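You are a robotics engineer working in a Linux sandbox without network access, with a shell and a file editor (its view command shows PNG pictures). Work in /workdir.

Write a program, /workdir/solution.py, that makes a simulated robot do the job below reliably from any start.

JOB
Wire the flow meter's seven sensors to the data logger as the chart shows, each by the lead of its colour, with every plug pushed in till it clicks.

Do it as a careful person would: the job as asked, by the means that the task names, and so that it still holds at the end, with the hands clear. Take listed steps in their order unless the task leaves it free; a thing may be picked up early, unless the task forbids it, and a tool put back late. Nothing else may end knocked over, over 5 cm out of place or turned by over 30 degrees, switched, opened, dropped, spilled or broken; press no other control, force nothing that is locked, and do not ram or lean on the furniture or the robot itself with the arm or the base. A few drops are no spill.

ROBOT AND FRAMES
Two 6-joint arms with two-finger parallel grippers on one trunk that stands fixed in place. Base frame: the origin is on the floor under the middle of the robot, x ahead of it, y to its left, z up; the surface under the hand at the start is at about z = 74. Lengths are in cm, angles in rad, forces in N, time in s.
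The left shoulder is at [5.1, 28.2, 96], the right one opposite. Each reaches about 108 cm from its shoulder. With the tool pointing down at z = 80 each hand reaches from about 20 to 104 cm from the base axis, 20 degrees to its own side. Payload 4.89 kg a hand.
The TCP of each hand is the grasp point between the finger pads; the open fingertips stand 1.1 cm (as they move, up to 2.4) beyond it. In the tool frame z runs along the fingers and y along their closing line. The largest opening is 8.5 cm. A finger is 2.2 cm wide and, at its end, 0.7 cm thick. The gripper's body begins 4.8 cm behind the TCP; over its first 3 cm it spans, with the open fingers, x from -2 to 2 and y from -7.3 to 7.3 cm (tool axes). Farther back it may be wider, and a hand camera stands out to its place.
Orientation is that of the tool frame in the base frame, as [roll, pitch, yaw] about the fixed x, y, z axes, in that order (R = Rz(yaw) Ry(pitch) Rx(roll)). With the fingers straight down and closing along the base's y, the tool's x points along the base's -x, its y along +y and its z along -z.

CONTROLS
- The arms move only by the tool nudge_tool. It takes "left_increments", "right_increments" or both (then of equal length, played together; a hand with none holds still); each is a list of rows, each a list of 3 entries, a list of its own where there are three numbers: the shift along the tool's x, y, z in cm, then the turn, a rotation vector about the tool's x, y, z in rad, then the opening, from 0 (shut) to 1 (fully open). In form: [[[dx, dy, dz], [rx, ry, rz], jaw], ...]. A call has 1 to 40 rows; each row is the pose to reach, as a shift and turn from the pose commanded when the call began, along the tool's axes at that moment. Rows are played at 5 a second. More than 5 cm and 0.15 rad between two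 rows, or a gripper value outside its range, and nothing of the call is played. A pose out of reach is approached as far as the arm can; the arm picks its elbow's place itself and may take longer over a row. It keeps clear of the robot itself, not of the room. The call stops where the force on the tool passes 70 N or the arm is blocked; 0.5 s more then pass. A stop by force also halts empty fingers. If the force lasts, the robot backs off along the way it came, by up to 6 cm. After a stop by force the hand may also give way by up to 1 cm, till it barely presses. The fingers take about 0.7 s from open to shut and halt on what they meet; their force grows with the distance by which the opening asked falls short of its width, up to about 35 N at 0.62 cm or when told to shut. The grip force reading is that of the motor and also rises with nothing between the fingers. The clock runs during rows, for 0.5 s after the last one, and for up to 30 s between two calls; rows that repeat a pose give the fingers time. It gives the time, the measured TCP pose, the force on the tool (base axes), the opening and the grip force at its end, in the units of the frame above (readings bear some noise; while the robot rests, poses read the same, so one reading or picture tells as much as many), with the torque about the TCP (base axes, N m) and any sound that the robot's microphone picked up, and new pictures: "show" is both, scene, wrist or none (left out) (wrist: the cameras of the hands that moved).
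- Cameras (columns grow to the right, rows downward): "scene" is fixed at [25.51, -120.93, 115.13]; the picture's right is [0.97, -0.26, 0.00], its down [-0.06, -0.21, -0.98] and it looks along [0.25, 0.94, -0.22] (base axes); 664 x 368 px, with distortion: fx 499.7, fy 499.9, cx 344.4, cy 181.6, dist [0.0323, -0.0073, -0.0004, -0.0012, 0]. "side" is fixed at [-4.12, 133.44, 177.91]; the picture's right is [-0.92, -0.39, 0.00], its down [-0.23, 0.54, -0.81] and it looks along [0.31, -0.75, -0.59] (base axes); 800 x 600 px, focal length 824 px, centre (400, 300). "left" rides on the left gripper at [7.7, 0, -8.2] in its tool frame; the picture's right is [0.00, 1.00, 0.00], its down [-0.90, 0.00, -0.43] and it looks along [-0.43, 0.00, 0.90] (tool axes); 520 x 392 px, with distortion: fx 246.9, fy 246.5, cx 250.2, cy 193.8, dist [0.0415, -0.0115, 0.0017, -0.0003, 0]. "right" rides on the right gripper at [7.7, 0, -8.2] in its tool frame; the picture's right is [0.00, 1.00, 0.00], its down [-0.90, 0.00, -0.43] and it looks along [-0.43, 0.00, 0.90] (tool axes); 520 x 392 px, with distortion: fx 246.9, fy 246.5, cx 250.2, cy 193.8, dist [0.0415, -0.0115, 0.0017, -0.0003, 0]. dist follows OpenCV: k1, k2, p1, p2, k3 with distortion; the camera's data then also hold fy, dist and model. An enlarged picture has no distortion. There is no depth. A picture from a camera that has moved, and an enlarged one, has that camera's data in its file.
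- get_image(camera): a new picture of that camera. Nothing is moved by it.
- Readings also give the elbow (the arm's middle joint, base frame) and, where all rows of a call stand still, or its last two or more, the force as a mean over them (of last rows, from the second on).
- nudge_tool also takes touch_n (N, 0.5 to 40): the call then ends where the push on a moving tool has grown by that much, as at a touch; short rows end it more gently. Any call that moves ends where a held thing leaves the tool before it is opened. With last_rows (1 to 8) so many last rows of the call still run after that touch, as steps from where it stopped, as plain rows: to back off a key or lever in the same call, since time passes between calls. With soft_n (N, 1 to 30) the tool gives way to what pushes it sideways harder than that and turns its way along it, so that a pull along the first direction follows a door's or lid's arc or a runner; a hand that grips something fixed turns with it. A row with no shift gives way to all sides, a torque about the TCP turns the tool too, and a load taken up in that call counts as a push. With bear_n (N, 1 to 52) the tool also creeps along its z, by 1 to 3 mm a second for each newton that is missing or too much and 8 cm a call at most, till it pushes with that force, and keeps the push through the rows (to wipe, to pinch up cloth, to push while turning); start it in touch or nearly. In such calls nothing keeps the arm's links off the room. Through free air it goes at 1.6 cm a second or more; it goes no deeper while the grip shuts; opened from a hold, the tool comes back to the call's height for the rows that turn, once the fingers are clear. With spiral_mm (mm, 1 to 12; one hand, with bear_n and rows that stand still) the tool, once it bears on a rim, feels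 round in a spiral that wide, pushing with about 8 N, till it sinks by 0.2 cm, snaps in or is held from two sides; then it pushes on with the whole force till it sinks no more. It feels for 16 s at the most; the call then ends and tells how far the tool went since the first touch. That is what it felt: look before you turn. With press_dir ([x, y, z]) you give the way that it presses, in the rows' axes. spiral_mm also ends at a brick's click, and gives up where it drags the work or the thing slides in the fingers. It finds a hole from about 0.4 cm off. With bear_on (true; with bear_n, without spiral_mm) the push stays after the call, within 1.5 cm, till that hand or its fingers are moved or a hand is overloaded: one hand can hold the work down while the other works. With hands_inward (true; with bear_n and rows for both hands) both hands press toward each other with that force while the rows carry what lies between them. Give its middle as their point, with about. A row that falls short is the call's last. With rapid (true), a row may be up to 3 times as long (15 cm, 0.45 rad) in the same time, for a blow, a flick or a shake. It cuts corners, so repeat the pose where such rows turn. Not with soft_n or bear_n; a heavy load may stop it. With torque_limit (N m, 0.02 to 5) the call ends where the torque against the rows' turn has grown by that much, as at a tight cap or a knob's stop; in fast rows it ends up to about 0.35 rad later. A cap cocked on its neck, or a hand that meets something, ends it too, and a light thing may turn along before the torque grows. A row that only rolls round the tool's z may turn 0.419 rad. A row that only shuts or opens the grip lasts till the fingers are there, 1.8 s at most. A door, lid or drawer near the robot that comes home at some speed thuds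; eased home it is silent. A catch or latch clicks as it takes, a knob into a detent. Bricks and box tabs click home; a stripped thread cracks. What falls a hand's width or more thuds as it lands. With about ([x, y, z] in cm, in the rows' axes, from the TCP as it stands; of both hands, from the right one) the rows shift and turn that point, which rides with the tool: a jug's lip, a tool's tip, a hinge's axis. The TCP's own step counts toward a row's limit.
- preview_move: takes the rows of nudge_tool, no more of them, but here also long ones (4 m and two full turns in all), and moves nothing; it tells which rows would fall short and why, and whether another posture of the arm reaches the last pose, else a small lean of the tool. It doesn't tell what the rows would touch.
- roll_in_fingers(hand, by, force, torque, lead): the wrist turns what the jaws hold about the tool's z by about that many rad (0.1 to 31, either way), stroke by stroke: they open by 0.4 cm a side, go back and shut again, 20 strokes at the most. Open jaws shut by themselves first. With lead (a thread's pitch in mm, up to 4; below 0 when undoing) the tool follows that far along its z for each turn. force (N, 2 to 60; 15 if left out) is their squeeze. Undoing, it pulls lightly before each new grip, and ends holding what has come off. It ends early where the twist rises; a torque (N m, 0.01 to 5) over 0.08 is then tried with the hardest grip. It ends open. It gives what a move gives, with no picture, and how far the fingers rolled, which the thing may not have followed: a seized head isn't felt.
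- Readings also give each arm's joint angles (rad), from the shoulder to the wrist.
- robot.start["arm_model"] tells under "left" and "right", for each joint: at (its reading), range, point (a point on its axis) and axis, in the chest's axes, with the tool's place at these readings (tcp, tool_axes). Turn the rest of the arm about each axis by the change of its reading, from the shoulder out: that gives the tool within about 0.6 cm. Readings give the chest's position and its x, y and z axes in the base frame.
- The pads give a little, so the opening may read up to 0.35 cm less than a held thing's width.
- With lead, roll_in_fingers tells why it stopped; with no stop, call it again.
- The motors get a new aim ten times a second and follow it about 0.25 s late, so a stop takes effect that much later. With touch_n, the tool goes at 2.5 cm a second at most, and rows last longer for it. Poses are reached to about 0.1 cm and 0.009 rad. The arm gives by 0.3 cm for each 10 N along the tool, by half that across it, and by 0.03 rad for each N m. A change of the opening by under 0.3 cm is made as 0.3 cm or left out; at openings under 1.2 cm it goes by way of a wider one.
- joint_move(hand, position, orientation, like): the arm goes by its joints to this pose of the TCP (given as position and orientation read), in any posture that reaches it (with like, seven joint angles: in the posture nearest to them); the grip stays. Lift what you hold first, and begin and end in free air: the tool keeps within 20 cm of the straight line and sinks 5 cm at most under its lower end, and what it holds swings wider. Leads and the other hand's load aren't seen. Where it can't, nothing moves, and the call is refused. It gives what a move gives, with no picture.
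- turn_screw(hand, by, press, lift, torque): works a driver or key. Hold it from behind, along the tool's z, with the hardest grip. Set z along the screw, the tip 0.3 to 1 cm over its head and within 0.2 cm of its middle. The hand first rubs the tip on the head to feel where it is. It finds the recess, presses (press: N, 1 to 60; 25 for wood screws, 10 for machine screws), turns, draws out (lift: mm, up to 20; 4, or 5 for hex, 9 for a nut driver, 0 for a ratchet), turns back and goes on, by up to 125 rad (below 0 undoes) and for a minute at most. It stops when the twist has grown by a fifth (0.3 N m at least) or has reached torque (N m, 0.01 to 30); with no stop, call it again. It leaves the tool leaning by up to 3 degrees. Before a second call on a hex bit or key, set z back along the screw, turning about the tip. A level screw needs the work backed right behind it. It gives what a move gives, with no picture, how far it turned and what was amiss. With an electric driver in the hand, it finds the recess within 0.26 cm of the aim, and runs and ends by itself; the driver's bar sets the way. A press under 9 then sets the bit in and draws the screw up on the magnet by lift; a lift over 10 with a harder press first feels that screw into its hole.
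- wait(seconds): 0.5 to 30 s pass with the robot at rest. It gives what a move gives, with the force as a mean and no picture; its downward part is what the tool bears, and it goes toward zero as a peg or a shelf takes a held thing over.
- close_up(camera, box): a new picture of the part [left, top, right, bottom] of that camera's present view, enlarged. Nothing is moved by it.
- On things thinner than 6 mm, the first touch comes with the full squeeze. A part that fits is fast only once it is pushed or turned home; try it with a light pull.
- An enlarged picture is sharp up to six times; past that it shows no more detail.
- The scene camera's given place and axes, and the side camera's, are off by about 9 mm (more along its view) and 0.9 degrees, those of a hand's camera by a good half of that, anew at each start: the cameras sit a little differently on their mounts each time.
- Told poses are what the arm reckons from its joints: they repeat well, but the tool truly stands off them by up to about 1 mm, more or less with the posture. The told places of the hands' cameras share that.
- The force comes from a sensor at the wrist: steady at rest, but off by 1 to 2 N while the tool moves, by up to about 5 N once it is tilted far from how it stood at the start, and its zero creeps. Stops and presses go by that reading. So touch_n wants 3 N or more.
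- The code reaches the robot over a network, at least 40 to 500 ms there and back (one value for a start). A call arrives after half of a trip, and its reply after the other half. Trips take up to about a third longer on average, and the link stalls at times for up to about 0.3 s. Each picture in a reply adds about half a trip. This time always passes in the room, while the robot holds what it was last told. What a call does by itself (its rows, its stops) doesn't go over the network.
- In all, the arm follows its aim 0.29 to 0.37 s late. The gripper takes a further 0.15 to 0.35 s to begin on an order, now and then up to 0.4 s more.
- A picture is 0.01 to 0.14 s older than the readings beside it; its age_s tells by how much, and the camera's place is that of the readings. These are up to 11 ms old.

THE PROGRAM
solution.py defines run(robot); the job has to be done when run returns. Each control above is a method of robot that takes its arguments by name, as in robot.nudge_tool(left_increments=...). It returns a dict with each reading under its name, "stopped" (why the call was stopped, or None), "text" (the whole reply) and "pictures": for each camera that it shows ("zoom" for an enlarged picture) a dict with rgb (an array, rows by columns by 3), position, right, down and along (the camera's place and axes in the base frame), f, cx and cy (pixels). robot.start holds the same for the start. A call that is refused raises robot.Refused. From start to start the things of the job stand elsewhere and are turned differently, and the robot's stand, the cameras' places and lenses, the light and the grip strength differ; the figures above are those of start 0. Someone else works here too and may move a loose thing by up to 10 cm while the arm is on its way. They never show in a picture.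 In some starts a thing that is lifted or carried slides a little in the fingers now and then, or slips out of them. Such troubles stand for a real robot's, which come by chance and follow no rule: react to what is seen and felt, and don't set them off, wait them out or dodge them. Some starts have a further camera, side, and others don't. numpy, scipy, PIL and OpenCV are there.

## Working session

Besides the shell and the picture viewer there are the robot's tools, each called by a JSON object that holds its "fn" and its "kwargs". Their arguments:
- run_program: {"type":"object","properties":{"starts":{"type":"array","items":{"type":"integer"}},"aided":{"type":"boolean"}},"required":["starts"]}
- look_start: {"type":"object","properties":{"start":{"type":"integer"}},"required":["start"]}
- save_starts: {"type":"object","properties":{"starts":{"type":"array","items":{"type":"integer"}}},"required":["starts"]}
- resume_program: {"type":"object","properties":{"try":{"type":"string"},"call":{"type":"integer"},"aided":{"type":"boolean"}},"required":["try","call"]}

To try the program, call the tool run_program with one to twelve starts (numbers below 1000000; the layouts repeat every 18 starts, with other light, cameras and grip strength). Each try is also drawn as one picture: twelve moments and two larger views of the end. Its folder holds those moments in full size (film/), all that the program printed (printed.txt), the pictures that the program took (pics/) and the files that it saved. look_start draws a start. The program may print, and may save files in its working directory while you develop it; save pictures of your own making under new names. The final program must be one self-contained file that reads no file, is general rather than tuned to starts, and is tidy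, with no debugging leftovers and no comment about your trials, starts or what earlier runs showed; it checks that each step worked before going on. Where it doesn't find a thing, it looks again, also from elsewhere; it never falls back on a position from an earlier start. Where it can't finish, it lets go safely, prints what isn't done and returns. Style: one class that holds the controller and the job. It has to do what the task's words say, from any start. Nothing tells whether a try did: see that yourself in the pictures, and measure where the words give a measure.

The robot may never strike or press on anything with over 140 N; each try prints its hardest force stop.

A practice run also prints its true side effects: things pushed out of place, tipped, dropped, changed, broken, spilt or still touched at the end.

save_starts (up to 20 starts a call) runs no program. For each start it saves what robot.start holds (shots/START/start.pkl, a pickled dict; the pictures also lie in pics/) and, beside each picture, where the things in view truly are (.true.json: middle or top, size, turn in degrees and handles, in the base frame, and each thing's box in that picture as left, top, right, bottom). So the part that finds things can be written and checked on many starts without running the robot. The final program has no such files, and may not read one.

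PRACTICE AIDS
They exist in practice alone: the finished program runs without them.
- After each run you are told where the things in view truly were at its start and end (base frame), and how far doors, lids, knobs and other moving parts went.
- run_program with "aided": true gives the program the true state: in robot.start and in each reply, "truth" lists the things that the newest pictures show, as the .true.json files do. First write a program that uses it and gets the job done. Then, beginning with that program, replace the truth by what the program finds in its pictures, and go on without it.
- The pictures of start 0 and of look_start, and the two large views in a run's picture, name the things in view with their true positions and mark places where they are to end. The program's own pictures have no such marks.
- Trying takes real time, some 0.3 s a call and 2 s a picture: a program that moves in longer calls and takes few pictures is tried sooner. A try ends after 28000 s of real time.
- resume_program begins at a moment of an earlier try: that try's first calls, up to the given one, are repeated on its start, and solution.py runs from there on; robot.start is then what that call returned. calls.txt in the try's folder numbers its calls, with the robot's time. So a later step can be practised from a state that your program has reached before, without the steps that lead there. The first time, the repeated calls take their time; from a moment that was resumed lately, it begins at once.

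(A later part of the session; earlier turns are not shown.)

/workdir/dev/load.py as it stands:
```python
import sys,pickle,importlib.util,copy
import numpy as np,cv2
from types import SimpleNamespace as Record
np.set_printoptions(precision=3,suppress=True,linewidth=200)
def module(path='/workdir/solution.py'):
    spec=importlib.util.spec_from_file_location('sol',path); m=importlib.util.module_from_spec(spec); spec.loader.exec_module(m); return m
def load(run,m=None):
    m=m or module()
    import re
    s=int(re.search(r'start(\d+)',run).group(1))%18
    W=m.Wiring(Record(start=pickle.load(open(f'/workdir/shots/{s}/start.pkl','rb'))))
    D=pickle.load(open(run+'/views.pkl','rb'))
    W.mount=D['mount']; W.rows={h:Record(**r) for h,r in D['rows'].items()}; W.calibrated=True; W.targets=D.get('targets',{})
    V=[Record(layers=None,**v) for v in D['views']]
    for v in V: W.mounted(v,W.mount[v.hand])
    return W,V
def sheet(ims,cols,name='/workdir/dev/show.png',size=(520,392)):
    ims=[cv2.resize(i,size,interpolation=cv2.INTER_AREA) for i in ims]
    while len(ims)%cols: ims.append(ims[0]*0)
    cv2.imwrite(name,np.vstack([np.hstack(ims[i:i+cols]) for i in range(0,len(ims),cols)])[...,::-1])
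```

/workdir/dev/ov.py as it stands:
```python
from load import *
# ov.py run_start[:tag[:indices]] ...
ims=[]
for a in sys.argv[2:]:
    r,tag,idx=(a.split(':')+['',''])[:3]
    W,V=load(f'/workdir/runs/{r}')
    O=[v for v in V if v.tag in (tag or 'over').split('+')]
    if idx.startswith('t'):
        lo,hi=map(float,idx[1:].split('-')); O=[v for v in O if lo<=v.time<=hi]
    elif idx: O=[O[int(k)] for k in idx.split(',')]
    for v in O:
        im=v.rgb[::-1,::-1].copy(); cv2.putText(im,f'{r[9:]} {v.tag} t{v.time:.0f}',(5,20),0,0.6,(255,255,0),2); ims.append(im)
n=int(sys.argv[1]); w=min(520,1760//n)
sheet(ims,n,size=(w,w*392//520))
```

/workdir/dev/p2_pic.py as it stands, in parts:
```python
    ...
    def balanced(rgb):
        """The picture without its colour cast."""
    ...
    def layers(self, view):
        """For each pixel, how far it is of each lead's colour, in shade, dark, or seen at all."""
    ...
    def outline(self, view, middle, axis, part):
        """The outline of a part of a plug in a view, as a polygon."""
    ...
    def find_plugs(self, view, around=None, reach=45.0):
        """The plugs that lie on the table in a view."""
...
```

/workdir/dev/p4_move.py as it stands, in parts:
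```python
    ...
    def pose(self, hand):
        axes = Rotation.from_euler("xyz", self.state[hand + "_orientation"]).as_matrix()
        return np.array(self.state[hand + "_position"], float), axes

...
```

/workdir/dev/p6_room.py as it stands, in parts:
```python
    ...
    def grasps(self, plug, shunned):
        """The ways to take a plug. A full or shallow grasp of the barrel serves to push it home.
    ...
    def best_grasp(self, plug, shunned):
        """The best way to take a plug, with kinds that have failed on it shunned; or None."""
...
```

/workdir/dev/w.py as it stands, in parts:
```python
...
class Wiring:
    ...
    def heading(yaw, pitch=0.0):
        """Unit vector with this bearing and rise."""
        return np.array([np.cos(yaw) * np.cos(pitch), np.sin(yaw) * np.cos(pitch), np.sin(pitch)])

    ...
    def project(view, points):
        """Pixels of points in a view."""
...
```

View /workdir/dev/show.png

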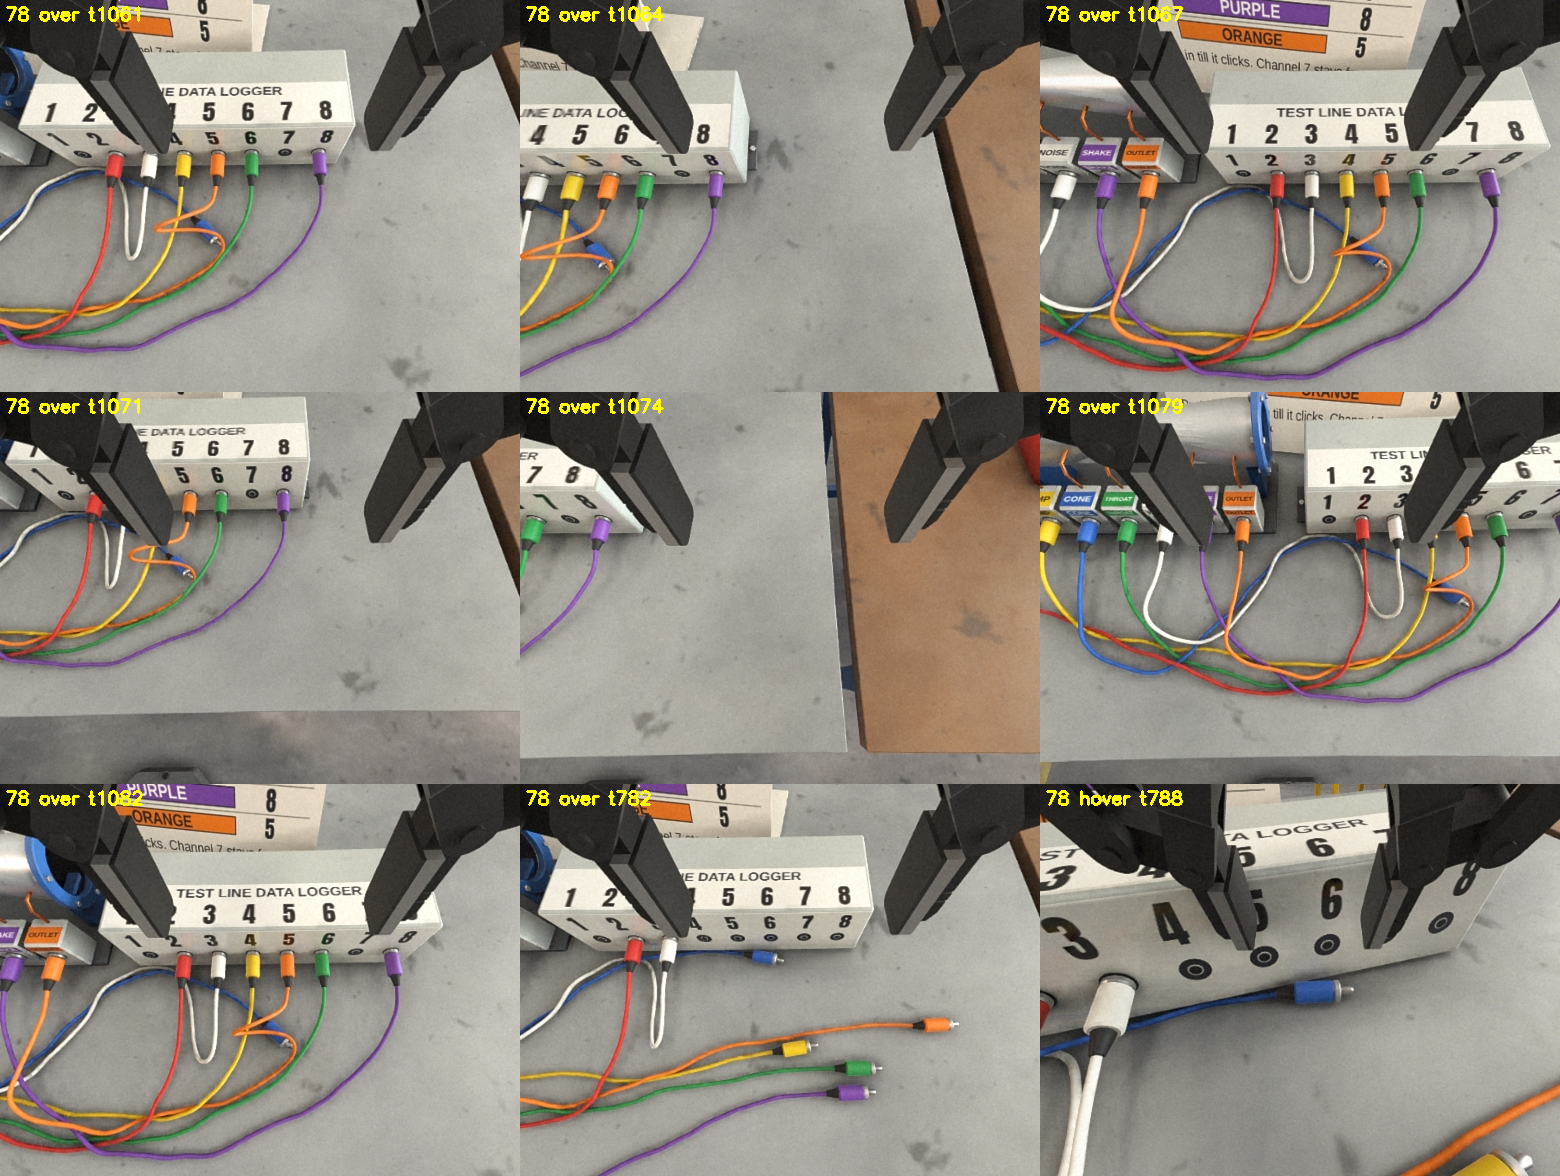

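```bash
cd /workdir/dev; grep -n "^#" /workdir/runs/018_start68/trace.txt | grep -v "held\|pushed\|stands" | cut -c1-260 | sed -n '4,28p'; python3 ov.py 3 018_start68:over+hover:t110-215
```

```text
16:# 36.5 plugs left [('y', [-1.0, 24.5], 1.6), ('p', [-19.5, 16.1], 1.6), ('w', [-9.8, 15.9], 1.8), ('b', [-3.2, 12.6], 1.6), ('r', [-21.0, 9.6], 1.6), ('g', [-14.5, 9.1], 1.5), ('o', [-11.7, 6.6], 1.3)]
18:# 42.0 take orange [] ('full', 1.0, 0.0)
33:# 80.5 plugs left [('y', [-1.0, 24.5], 1.6), ('p', [-19.6, 16.1], 1.6), ('w', [-9.8, 15.9], 1.8), ('b', [-3.2, 12.6], 1.6), ('r', [-21.0, 9.6], 1.6), ('g', [-14.5, 8.9], 1.5)]
37:# 94.5 take purple [] ('full', 0.01, 0.0)
46:# 123.2 plugs left [('y', [-1.0, 24.5], 1.6), ('w', [-9.8, 15.9], 1.8), ('b', [-3.2, 12.6], 1.6), ('r', [-21.0, 9.6], 1.6), ('g', [-14.5, 9.0], 1.5), ('p', [-19.9, 2.2], 1.6)]
49:# 131.7 take purple [] None
51:# 135.4 plugs left [('y', [-1.0, 24.5], 1.6), ('w', [-9.8, 15.9], 1.8), ('b', [-3.2, 12.6], 1.6), ('r', [-21.0, 9.6], 1.6), ('g', [-14.5, 8.9], 1.5), ('p', [-19.8, 2.2], 1.6)]
53:# 141.3 take white [] ('full', 0.69, 0.0)
70:# 181.4 plugs left [('y', [-1.0, 24.5], 1.6), ('b', [-3.2, 12.6], 1.6), ('r', [-21.0, 9.6], 1.6), ('g', [-14.5, 8.9], 1.5), ('p', [-19.8, 2.2], 1.6)]
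73:# 189.8 take purple [] None
75:# 193.3 plugs left [('y', [-1.0, 24.5], 1.6), ('b', [-3.2, 12.6], 1.6), ('r', [-21.0, 9.6], 1.6), ('g', [-14.5, 8.9], 1.5), ('p', [-19.8, 2.2], 1.6)]
78:# 201.7 take purple [] None
80:# 205.4 plugs left [('y', [-1.0, 24.5], 1.6), ('b', [-3.2, 12.6], 1.6), ('r', [-21.0, 9.6], 1.6), ('g', [-14.5, 8.9], 1.5), ('p', [-19.8, 2.3], 1.6)]
83:# 213.6 take purple [] None
85:# 217.3 plugs left [('y', [-1.1, 24.5], 1.6), ('b', [-3.2, 12.6], 1.6), ('r', [-21.1, 9.5], 1.6), ('g', [-14.5, 8.9], 1.5), ('p', [-19.9, 2.2], 1.6)]
88:# 226.1 take purple ['green', 'blue', 'yellow', 'red'] None
90:# 229.8 plugs left [('y', [-1.0, 24.5], 1.6), ('b', [-3.2, 12.6], 1.6), ('r', [-21.0, 9.6], 1.6), ('g', [-14.5, 8.9], 1.5), ('p', [-19.8, 2.2], 1.6)]
93:# 238.4 take purple ['green', 'blue', 'yellow', 'red'] None
95:# 242.4 plugs left [('y', [-1.1, 24.5], 1.6), ('b', [-3.2, 12.6], 1.6), ('r', [-21.1, 9.6], 1.6), ('g', [-14.5, 8.9], 1.5), ('p', [-19.8, 2.2], 1.6)]
97:# 247.7 take green [] ('full', 1.18, 0.0)
114:# 284.8 plugs left [('y', [-1.0, 24.5], 1.6), ('b', [-3.2, 12.6], 1.6), ('r', [-21.0, 9.6], 1.6), ('p', [-19.8, 2.2], 1.6)]
116:# 288.6 take blue [] ('ends', 4.1, 0.0)
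124:# 305.8 plugs left [('y', [-1.0, 24.5], 1.6), ('b', [-6.5, 12.4], 1.6), ('r', [-21.0, 9.6], 1.6), ('p', [-19.8, 2.2], 1.6)]
126:# 311.2 take blue [] ('full', 0.98, 0.0)
140:# 342.2 plugs left [('y', [-1.0, 24.5], 1.6), ('r', [-21.0, 9.6], 1.6), ('p', [-19.8, 2.2], 1.6)]
```

View /workdir/dev/show.png

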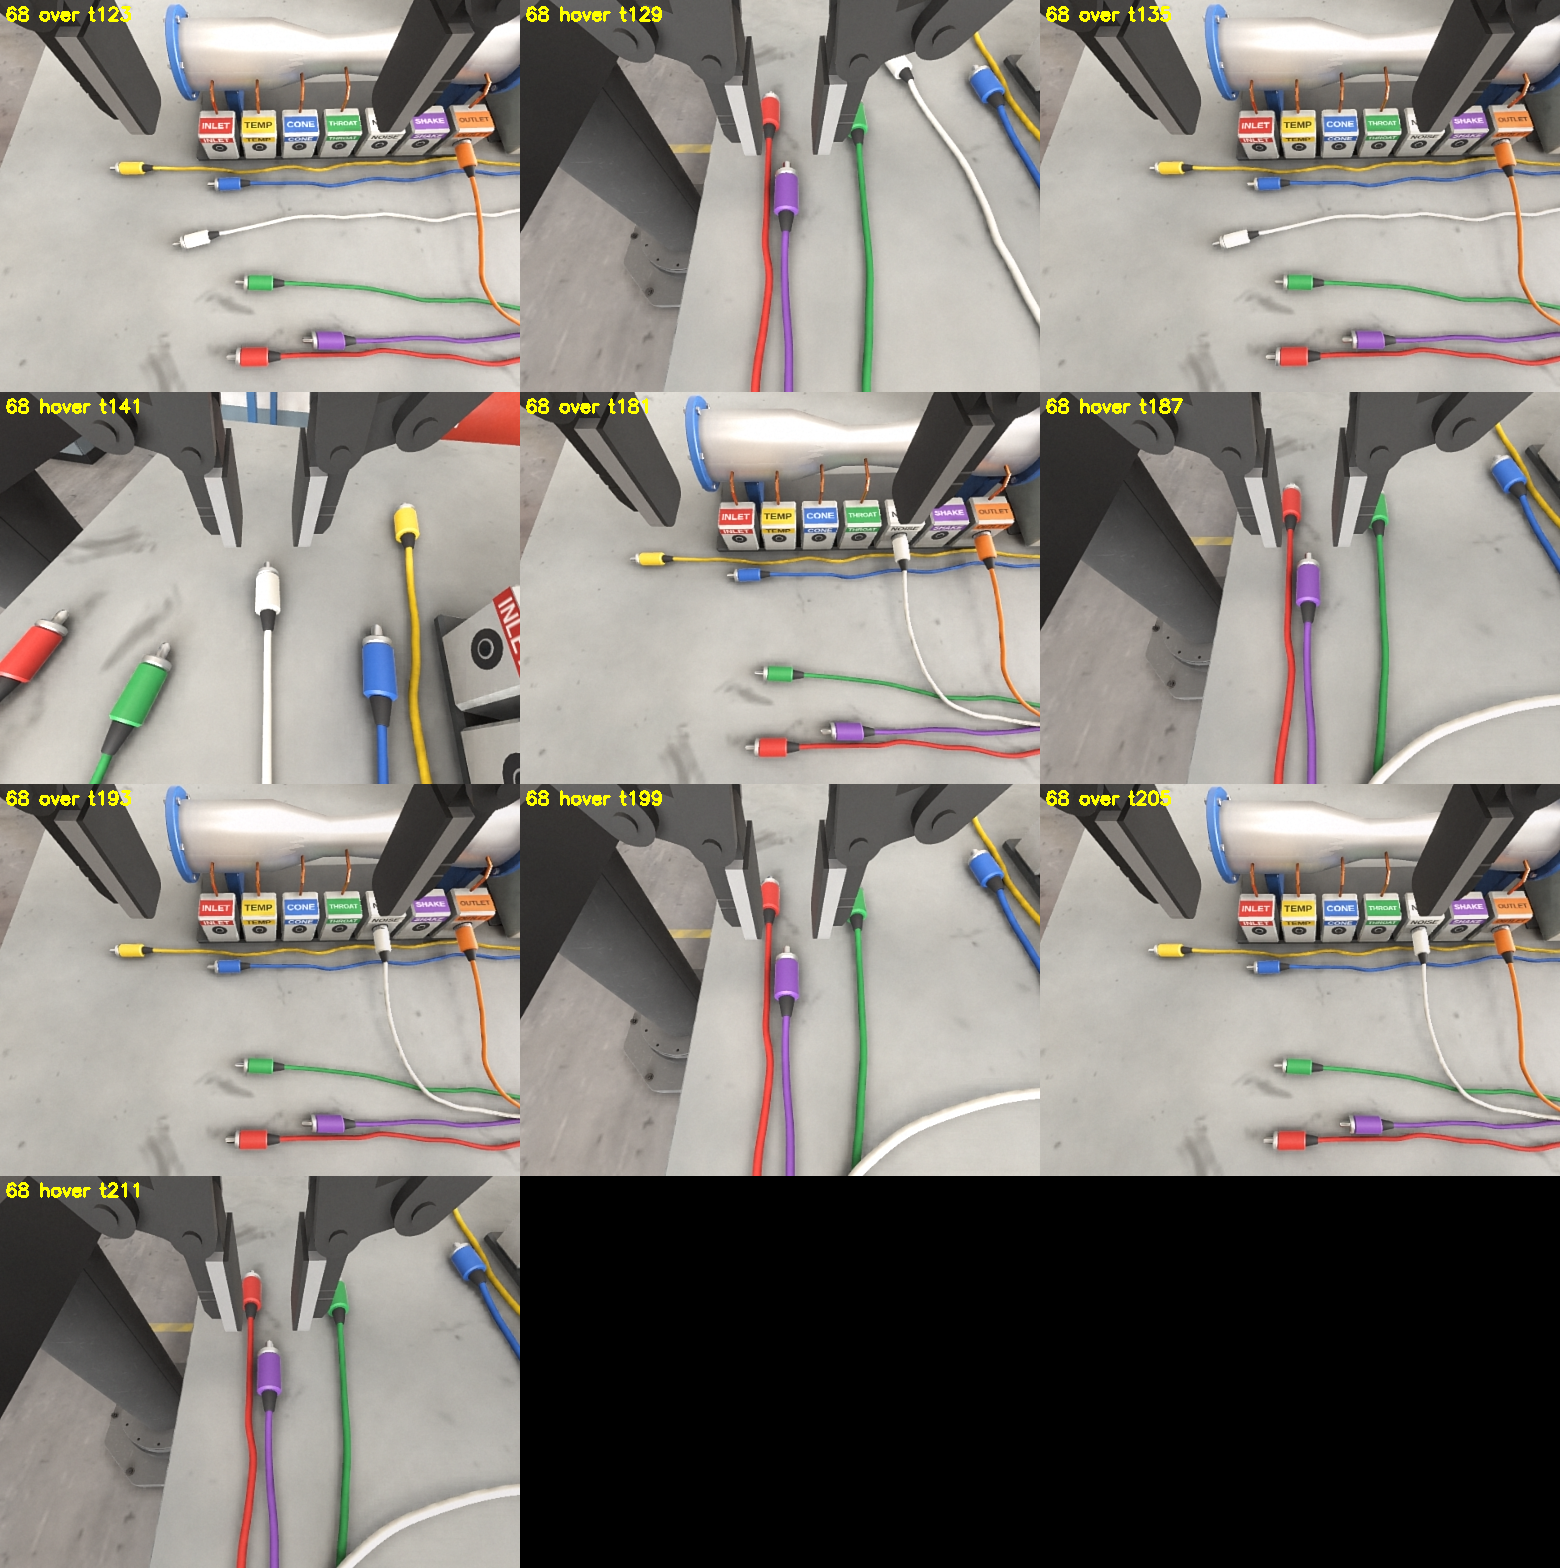

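```bash
cd /workdir/dev; sed -n '46,50p;70,74p' /workdir/runs/018_start68/trace.txt | cut -c1-330; python3 - <<'E'
from load import *
m=module(); W,V=load('/workdir/runs/018_start68',m)
for v in V:
    if v.tag=='hover' and 125<v.time<130:
        W.seated=v.seated; W.state=dict(W.state)
        P=[p for p in W.find_plugs(v) if p.colour=='purple']
        for p in P:
            g=W.best_grasp(p,[]); print(p.middle,p.yaw,g.kind,g.cost,g.pose[0],g.yaw,g.twist,g.turn)
E
```

```text
# 123.2 plugs left [('y', [-1.0, 24.5], 1.6), ('w', [-9.8, 15.9], 1.8), ('b', [-3.2, 12.6], 1.6), ('r', [-21.0, 9.6], 1.6), ('g', [-14.5, 9.0], 1.5), ('p', [-19.9, 2.2], 1.6)]
hover l 128.8 [32.8, -24.95, 82.41] [-3.136, 0.078, -1.569] F [0.1, 0.0, 0.7] w 2.2 0.1   
hover l 131.7 [32.8, -25.46, 82.89] [-3.14, 0.059, -2.229] F [0.7, 0.1, -0.4] w 1.59 0.1   
# 131.7 take purple [] None
over l 135.4 [44.01, -18.9, 95.02] [3.141, -0.099, 3.138] F [-0.5, 0.4, 0.4] w 8.53 0.1   
# 181.4 plugs left [('y', [-1.0, 24.5], 1.6), ('b', [-3.2, 12.6], 1.6), ('r', [-21.0, 9.6], 1.6), ('g', [-14.5, 8.9], 1.5), ('p', [-19.8, 2.2], 1.6)]
hover l 186.9 [32.72, -25.01, 82.36] [3.142, 0.079, -1.571] F [-0.1, 0.5, 0.7] w 2.2 0.0   
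hover l 189.8 [32.77, -25.42, 82.95] [-3.137, 0.065, -2.22] F [-0.1, 0.0, -0.8] w 1.59 0.3   
# 189.8 take purple [] None
over l 193.3 [44.05, -18.91, 94.91] [3.14, -0.105, -3.14] F [-0.7, 0.9, 0.5] w 8.53 0.0   
[ 32.674 -24.591  74.75 ] 1.5628774617596646 boot 3.6 [ 32.653 -27.191  76.87 ] -1.5787151918301285 0.46950785780414517 3.141592653589793
```

```bash
cd /workdir/dev; grep "^#" /workdir/runs/018_start73/trace.txt | grep "plugs right\|take" | cut -c1-200 | tail -22;  grep "^#" /workdir/runs/018_start74/trace.txt | grep "plugs right\|take" | cut -c1-200 | tail -14
```

```text
# 467.2 plugs right [('p', [-21.9, -22.3], -1.4), ('o', [-8.9, -19.3], -1.7), ('w', [-6.0, -16.0], -1.4), ('g', [-14.0, -14.1], -1.3), ('y', [-0.8, -5.0], -1.7), ('r', [-24.5, -4.4], -1.9)]
# 473.9 take red [] ('shallow', 2.52, 0.0)
# 517.9 plugs right [('p', [-21.9, -22.2], -1.4), ('o', [-8.9, -19.3], -1.7), ('w', [-6.0, -16.1], -1.4), ('g', [-14.0, -14.1], -1.3), ('y', [-0.8, -5.0], -1.7)]
# 523.8 take white [] ('full', 0.42, 0.0)
# 565.0 plugs right [('p', [-21.9, -22.2], -1.4), ('o', [-8.9, -19.3], -1.7), ('g', [-14.0, -14.1], -1.3), ('y', [-0.8, -5.0], -1.7)]
# 571.8 take yellow [] ('ends', 4.72, 0.0)
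# 591.9 plugs right [('p', [-21.9, -22.2], -1.4), ('o', [-8.9, -19.3], -1.7), ('g', [-14.0, -14.1], -1.3), ('y', [-6.8, -1.6], -2.2)]
# 597.0 take yellow [] ('reversed', 3.72, 0.0)
# 617.0 plugs right [('p', [-21.9, -22.2], -1.4), ('o', [-8.9, -19.3], -1.7), ('g', [-14.0, -14.1], -1.3), ('y', [-7.9, -0.4], -2.3)]
# 630.0 take yellow [] ('boot', 3.76, 2.6)
# 653.9 plugs right [('p', [-21.9, -22.3], -1.4), ('o', [-8.9, -19.3], -1.7), ('g', [-14.0, -14.1], -1.3), ('y', [-8.9, 1.3], -2.1)]
# 660.1 take orange [] ('full', 0.71, 0.0)
# 701.0 plugs right [('p', [-21.9, -22.2], -1.4), ('g', [-14.1, -13.8], -1.3), ('y', [-9.0, 1.3], -2.1)]
# 706.7 take green [] ('full', 0.82, 0.0)
# 742.7 plugs right [('p', [-21.9, -22.2], -1.4), ('y', [-8.9, 1.2], -2.1)]
# 748.6 take purple [] ('full', 0.33, 0.0)
# 790.6 plugs right [('y', [-9.0, 1.2], -2.1)]
# 797.3 take yellow [] ('boot', 10.82, 2.6)
# 822.0 plugs right [('y', [-12.9, 4.5], -2.3)]
# 826.6 take yellow [] ('boot', 3.67, 2.6)
# 850.7 plugs right [('y', [-11.3, 5.0], -1.8)]
# 856.9 take yellow [] ('full', 0.84, 0.0)
# 624.3 plugs right [('p', [-17.8, -26.4], -1.5), ('o', [-9.4, -23.3], -1.6), ('g', [-15.0, -15.3], -1.6), ('y', [-11.5, -9.1], -1.4)]
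# 629.9 take yellow [] ('full', 0.0, 0.0)
# 666.8 plugs right [('p', [-17.8, -26.3], -1.5), ('o', [-9.4, -23.5], -1.6), ('g', [-15.1, -15.2], -1.6)]
# 672.7 take green [] ('full', 0.0, 0.0)
# 711.6 plugs right [('p', [-17.8, -26.3], -1.5), ('o', [-9.4, -23.5], -1.6)]
# 717.3 take purple [] ('full', 0.0, 0.0)
# 758.7 plugs right [('o', [-9.4, -23.5], -1.7)]
# 764.5 take orange [] ('boot', 3.6, 2.6)
# 788.0 plugs right [('o', [-12.7, -22.9], -1.9)]
# 794.3 take orange [] ('boot', 3.68, 2.6)
# 818.4 plugs right [('o', [-16.3, -23.3], -2.0)]
# 824.6 take orange [] ('boot', 3.63, 2.6)
# 848.5 plugs right [('o', [-15.9, -20.7], -2.2)]
# 857.4 take orange [] ('full', 2.12, 0.0)
```

```bash
cd /workdir/dev; python3 ov.py 3 018_start74:hover:t760-860 018_start74:over:t620-630 018_start73:over:t560-600 018_start73:hover:t620-632 018_start73:over:t785-795
```

```text
(no output)
```

View /workdir/dev/show.png

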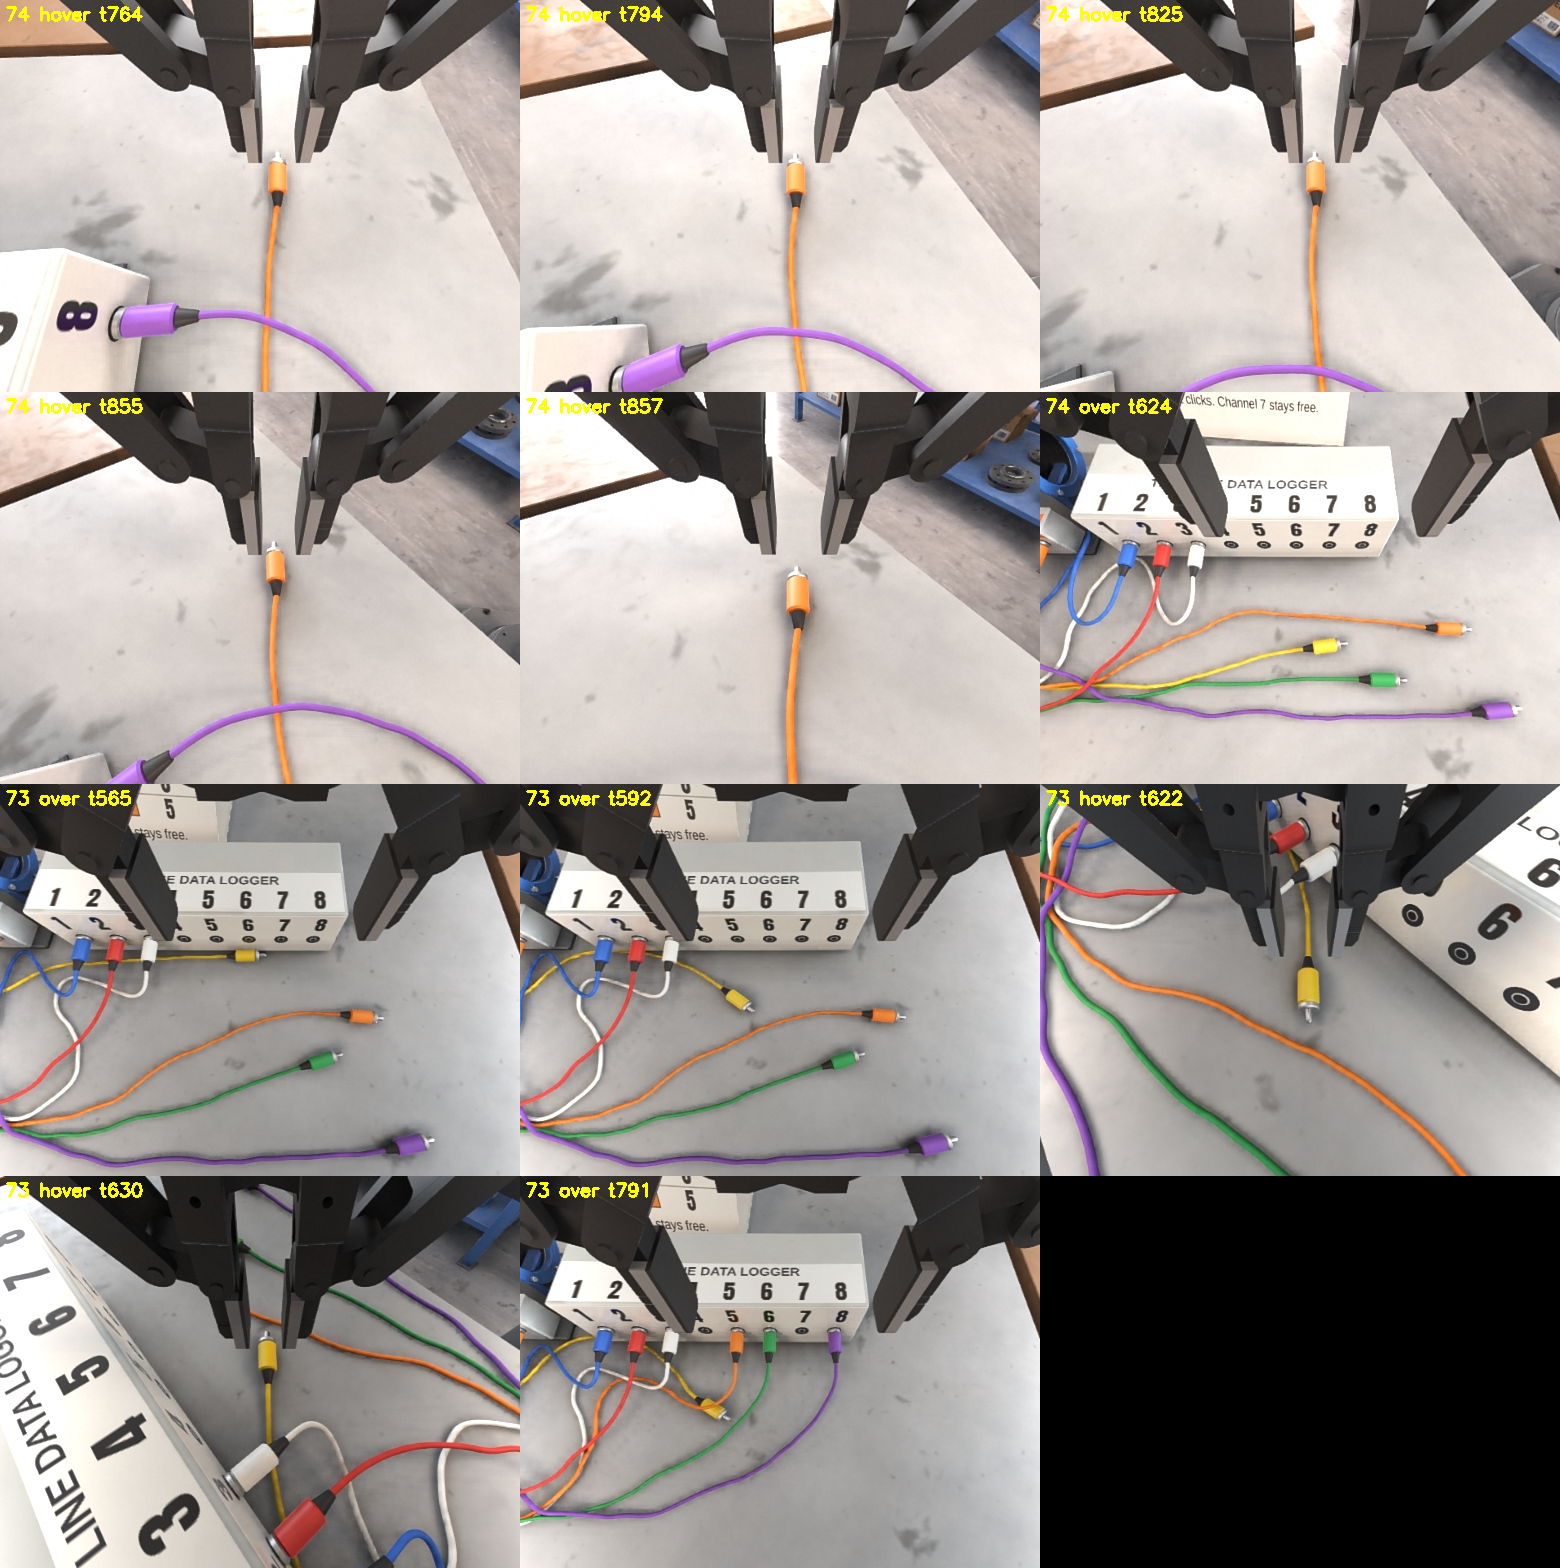

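```bash
cd /workdir/dev; python3 - <<'E'
from load import *
import glob
m=module(); W,V=load('/workdir/runs/018_start74',m)
ims=[]
for v in V:
    if (v.tag=='hover' and 760<v.time<770) or (v.tag=='over' and 620<v.time<630):
        W.seated=v.seated
        P=[p for p in W.find_plugs(v) if p.colour in('orange','yellow')]
        L=W.layers(v)
        for p in P:
            G=list(W.grasps(p,[])); print(p.colour,p.score,[(g.kind,round(g.cost,2)) for g in G[:5]])
            px=W.project(v,p.middle).astype(int)
            print(v.rgb[px[1]-6:px[1]+7:3,px[0]])
        im=v.rgb.copy(); im[L['yellow']>0.5]=(0,255,255); ims.append(im[::-1,::-1])
sheet(ims,2,size=(780,588))
# hue vs clipping on orange / yellow barrels in hover views of many runs
rows=[]
for r in sorted(glob.glob('/workdir/runs/01[78]_*')):
    W,V=load(r,m)
    H=[v for v in V if v.tag=='over'][0:1]
    for v in H:
        W.seated=v.seated
        img=cv2.GaussianBlur(W.balanced(v.rgb),(0,0),0.6); hsv=cv2.cvtColor(img/255,cv2.COLOR_RGB2HSV)
        out=r[-8:]
        for p in sorted(W.find_plugs(v),key=lambda p:p.colour):
            if p.colour in('orange','yellow','red'):
                mask=np.zeros(img.shape[:2],np.uint8); cv2.fillConvexPoly(mask,W.outline(v,p.middle,W.heading(p.yaw),((-1,0.55),(1,0.55))).round().astype(np.int32),1)
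                h=(hsv[...,0][mask>0]+180)%360-180
                out+=f' | {p.colour[0]} {np.percentile(h,[5,50,95]).round()} R{np.percentile(v.rgb[...,0][mask>0],90):.0f}'
        print(out)
E
```

```text
yellow 1.6923295 [('full', 0.0), ('full', 0.42), ('full', 0.42), ('shallow', 2.0), ('reversed', 3.5)]
[[245 219 101]
 [255 253  86]
 [255 255 103]
 [255 250  86]
 [245 211  87]]
orange 1.5698018 [('full', 0.16), ('full', 0.58), ('full', 0.58), ('shallow', 2.16), ('reversed', 3.66)]
[[198 154 127]
 [255 166  81]
 [255 187 107]
 [255 189 110]
 [245 165  91]]
orange 1.2172223 [('full', 3.97), ('full', 4.39), ('full', 4.39), ('shallow', 5.97), ('reversed', 7.47)]
[[255 204 124]
 [255 207 127]
 [255 207 128]
 [255 210 132]
 [255 210 133]]
_start54 | o [27. 33. 35.] R255 | r [2. 2. 3.] R255 | y [47. 50. 51.] R255
_start56 | o [24. 26. 27.] R233 | r [2. 2. 3.] R219 | y [47. 49. 50.] R221
_start57 | o [24. 28. 31.] R255 | r [2. 3. 3.] R255 | y [50. 56. 59.] R255
_start59 | o [25. 28. 30.] R255 | r [2. 2. 3.] R246 | y [48. 50. 53.] R255
_start60 | o [25. 27. 28.] R255 | r [2. 3. 3.] R248 | y [48. 51. 54.] R255
_start62 | o [25. 27. 28.] R254 | r [2. 3. 3.] R244 | y [48. 51. 53.] R254
_start64 | o [26. 29. 31.] R244 | r [2. 2. 3.] R247 | y [50. 54. 56.] R243
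_start66 | o [24. 25. 26.] R255 | r [2. 2. 3.] R222 | y [47. 47. 50.] R241
_start69 | o [26. 28. 29.] R255 | r [2. 2. 3.] R251 | y [46. 49. 51.] R255
_start70 | o [24. 27. 28.] R255 | r [1. 2. 3.] R249 | y [47. 50. 55.] R255
_start71 | o [25. 29. 31.] R255 | r [2. 2. 3.] R255 | y [48. 50. 51.] R250
_start68 | o [25. 31. 34.] R255 | r [2. 2. 3.] R255 | y [48. 58. 62.] R255
_start72 | o [25. 29. 31.] R255 | r [2. 2. 3.] R242 | y [46. 49. 51.] R255
_start73 | o [25. 28. 30.] R255 | r [1. 2. 2.] R240 | y [49. 53. 56.] R255
_start74 | o [25. 27. 28.] R242 | r [2. 2. 3.] R237 | y [49. 52. 55.] R240
_start75 | o [23. 26. 27.] R255 | r [2. 2. 3.] R255 | y [46. 48. 52.] R255
_start76 | o [25. 27. 27.] R255 | r [2. 3. 3.] R255 | y [47. 48. 49.] R252
_start77 | o [24. 26. 27.] R255 | r [2. 2. 3.] R238 | y [47. 48. 51.] R248
_start78 | o [24. 25. 26.] R236 | r [2. 2. 3.] R213 | y [46. 47. 51.] R218
_start79 | o [24. 26. 26.] R231 | r [2. 2. 2.] R215 | y [47. 48. 50.] R217
_start80 | o [30. 37. 41.] R255 | r [2. 3. 3.] R255 | y [57. 60. 60.] R255
_start81 | o [23. 27. 30.] R255 | r [2. 2. 3.] R250 | y [47. 50. 56.] R255
_start82 | o [25. 27. 28.] R242 | r [2. 2. 3.] R230 | y [48. 49. 51.] R239
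```

View /workdir/dev/show.png

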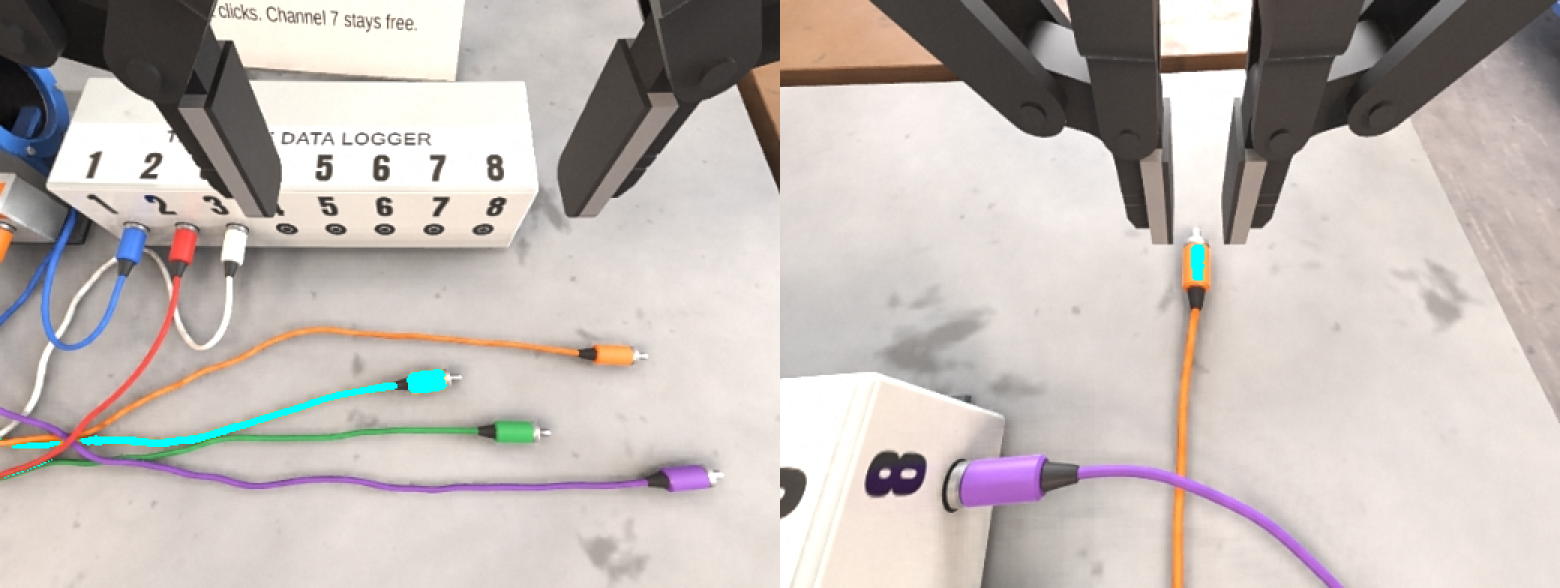

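```bash
cd /workdir/dev; cat > t33.py <<'E'
from load import *
import glob
m=module(); ims=[]
for r in sorted(glob.glob('/workdir/runs/01[2-8]_*')):
    try: W,V=load(r,m)
    except Exception as e: continue
    best=(0,None); low=[]
    for v in V:
        if v.tag not in('over','hover'): continue
        img=cv2.GaussianBlur(W.balanced(v.rgb),(0,0),0.6); h,s,val=cv2.split(cv2.cvtColor(img/255,cv2.COLOR_RGB2HSV))
        amb=(h>38)&(h<44.5)&(s>0.35)&(v.rgb[...,0]>=250)
        n=cv2.erode(np.uint8(amb),np.ones((3,3))).sum()
        if n>best[0]: best=(n,v)
        y=(h>33)&(h<65)&(s>0.45)&(v.rgb[...,0]<245)&(val>0.35)
        y=cv2.erode(np.uint8(y),np.ones((2,2)))>0
        if y.sum()>100: low.append(np.percentile(h[y],[2,20]))
    if best[0]>15:
        v=best[1]; im=v.rgb[::-1,::-1].copy(); cv2.putText(im,f'{r[-11:]} {v.tag} t{v.time:.0f} n{best[0]}',(5,20),0,0.6,(255,0,255),2); ims.append((best[0],im))
    if low: print(r[-11:],best[0],np.min(low,0).round(),np.median(low,0).round(),end=' ; ')
ims.sort(key=lambda t:-t[0]); sheet([i for _,i in ims[:9]],3)
E
python3 t33.py
```

```text
/012_start0 0 [35. 44.] [39. 46.] ; /012_start1 0 [34. 44.] [43. 45.] ; 012_start11 0 [39. 43.] [43. 45.] ; 012_start13 0 [34. 41.] [43. 46.] ; /012_start4 0 [36. 43.] [43. 45.] ; /012_start7 0 [33. 36.] [39. 44.] ; /012_start8 0 [36. 45.] [43. 47.] ; 013_start20 0 [35. 43.] [43. 45.] ; 013_start21 0 [36. 43.] [42. 45.] ; 013_start23 0 [37. 44.] [42. 46.] ; 013_start24 0 [34. 41.] [43. 45.] ; 013_start26 0 [36. 44.] [44. 46.] ; 013_start27 0 [37. 44.] [43. 45.] ; 013_start28 0 [36. 43.] [42. 45.] ; 013_start30 0 [33. 38.] [42. 46.] ; 013_start32 0 [41. 44.] [43. 45.] ; 013_start33 0 [36. 43.] [43. 45.] ; 013_start34 0 [34. 44.] [41. 45.] ; 013_start35 0 [36. 44.] [43. 46.] ; 015_start34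 0 [38. 43.] [40. 44.] ; 016_start36 0 [34. 40.] [41. 45.] ; 016_start37 0 [40. 42.] [42. 44.] ; 016_start40 0 [34. 44.] [44. 45.] ; 016_start42 0 [35. 43.] [43. 46.] ; 016_start43 0 [34. 43.] [41. 45.] ; 016_start44 0 [38. 44.] [43. 45.] ; 016_start45 0 [37. 44.] [43. 45.] ; 016_start47 0 [37. 43.] [42. 44.] ; 016_start49 0 [35. 42.] [43. 45.] ; 016_start50 0 [41. 43.] [42. 44.] ; 016_start52 0 [35. 43.] [41. 44.] ; 016_start53 0 [34. 40.] [43. 46.] ; 017_start54 0 [37. 43.] [43. 45.] ; 017_start56 0 [35. 43.] [42. 46.] ; 017_start57 0 [40. 43.] [44. 46.] ; 017_start59 0 [36. 43.] [42. 45.] ; 017_start60 1 [33. 42.] [43. 46.] ; 017_start62 0 [35. 43.] [43. 45.] ; 017_start64 0 [37. 44.] [44. 47.] ; 017_start66 0 [35. 43.] [43. 46.] ; 017_start69 0 [38. 45.] [44. 46.] ; 017_start70 0 [35. 41.] [42. 45.] ; 017_start71 3 [34. 43.] [42. 45.] ; 018_start68 0 [39. 44.] [44. 45.] ; 018_start72 0 [34. 44.] [40. 45.] ; 018_start73 11 [37. 43.] [43. 44.] ; 018_start74 279 [33. 35.] [43. 45.] ; 018_start75 0 [42. 45.] [44. 46.] ; 018_start76 0 [35. 45.] [44. 46.] ; 018_start77 0 [36. 43.] [43. 45.] ; 018_start78 0 [34. 42.] [40. 45.] ; 018_start79 0 [34. 39.] [40. 45.] ; 018_start80 31 [34. 41.] [43. 46.] ; 018_start81 0 [38. 44.] [43. 46.] ; 018_start82 0 [38. 44.] [44. 46.] ; /workdir/dev/t33.py:20: RuntimeWarning: overflow encountered in scalar negative
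  ims.sort(key=lambda t:-t[0]); sheet([i for _,i in ims[:9]],3)
```

View /workdir/dev/show.png

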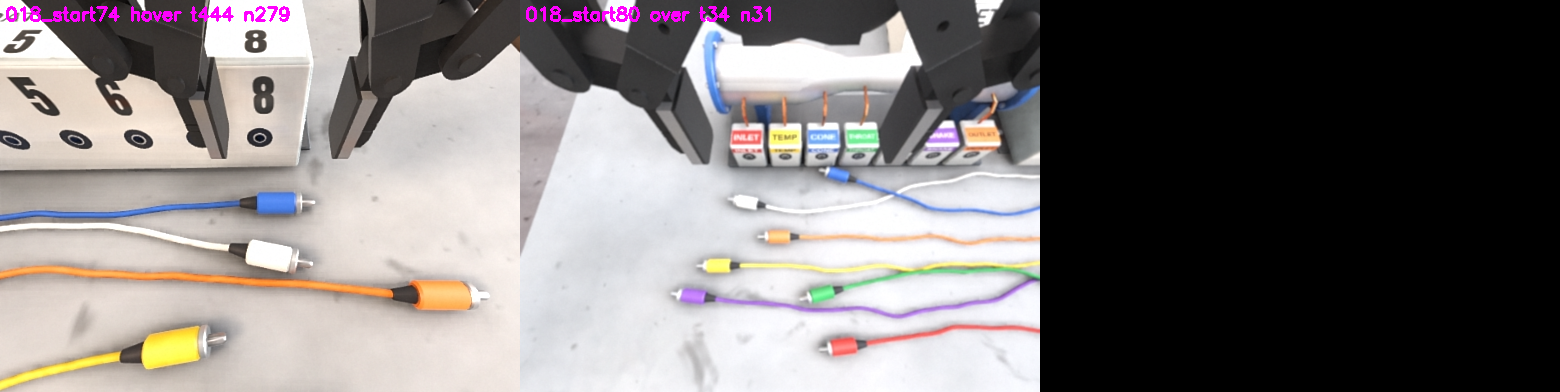

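```bash
cd /workdir/dev; python3 - <<'E'
from load import *
m=module(); ims=[]
for r,ts in (('018_start74',(444,764)),('018_start80',(34,)),('018_start73',None)):
    W,V=load('/workdir/runs/'+r,m)
    for v in V:
        if v.tag not in('over','hover'): continue
        img=cv2.GaussianBlur(W.balanced(v.rgb),(0,0),0.6); h,s,val=cv2.split(cv2.cvtColor(img/255,cv2.COLOR_RGB2HSV))
        amb=(h>38)&(h<44.5)&(s>0.35)&(v.rgb[...,0]>=250)
        n=cv2.erode(np.uint8(amb),np.ones((3,3))).sum()
        if (ts and round(v.time) in ts) or (not ts and n>10):
            print(r,v.time,(v.rgb.astype(float).sum((0,1))/W.balanced(v.rgb).sum((0,1))).round(2))
            hm=cv2.applyColorMap(np.uint8(np.clip((h-20)/45,0,1)*255),cv2.COLORMAP_JET)[...,::-1]
            im=v.rgb.copy(); k=(s>0.3)&(h>15)&(h<70); im[k]=hm[k]
            ims.append(im[::-1,::-1])
sheet(ims[:4],2,size=(780,588))
E
```

```text
018_start74 444.1 [1.04 1.   0.96]
018_start74 764.5 [1.04 0.99 0.97]
018_start80 34.0 [0.99 0.99 1.01]
018_start73 395.9 [1.02 1.   0.98]
```

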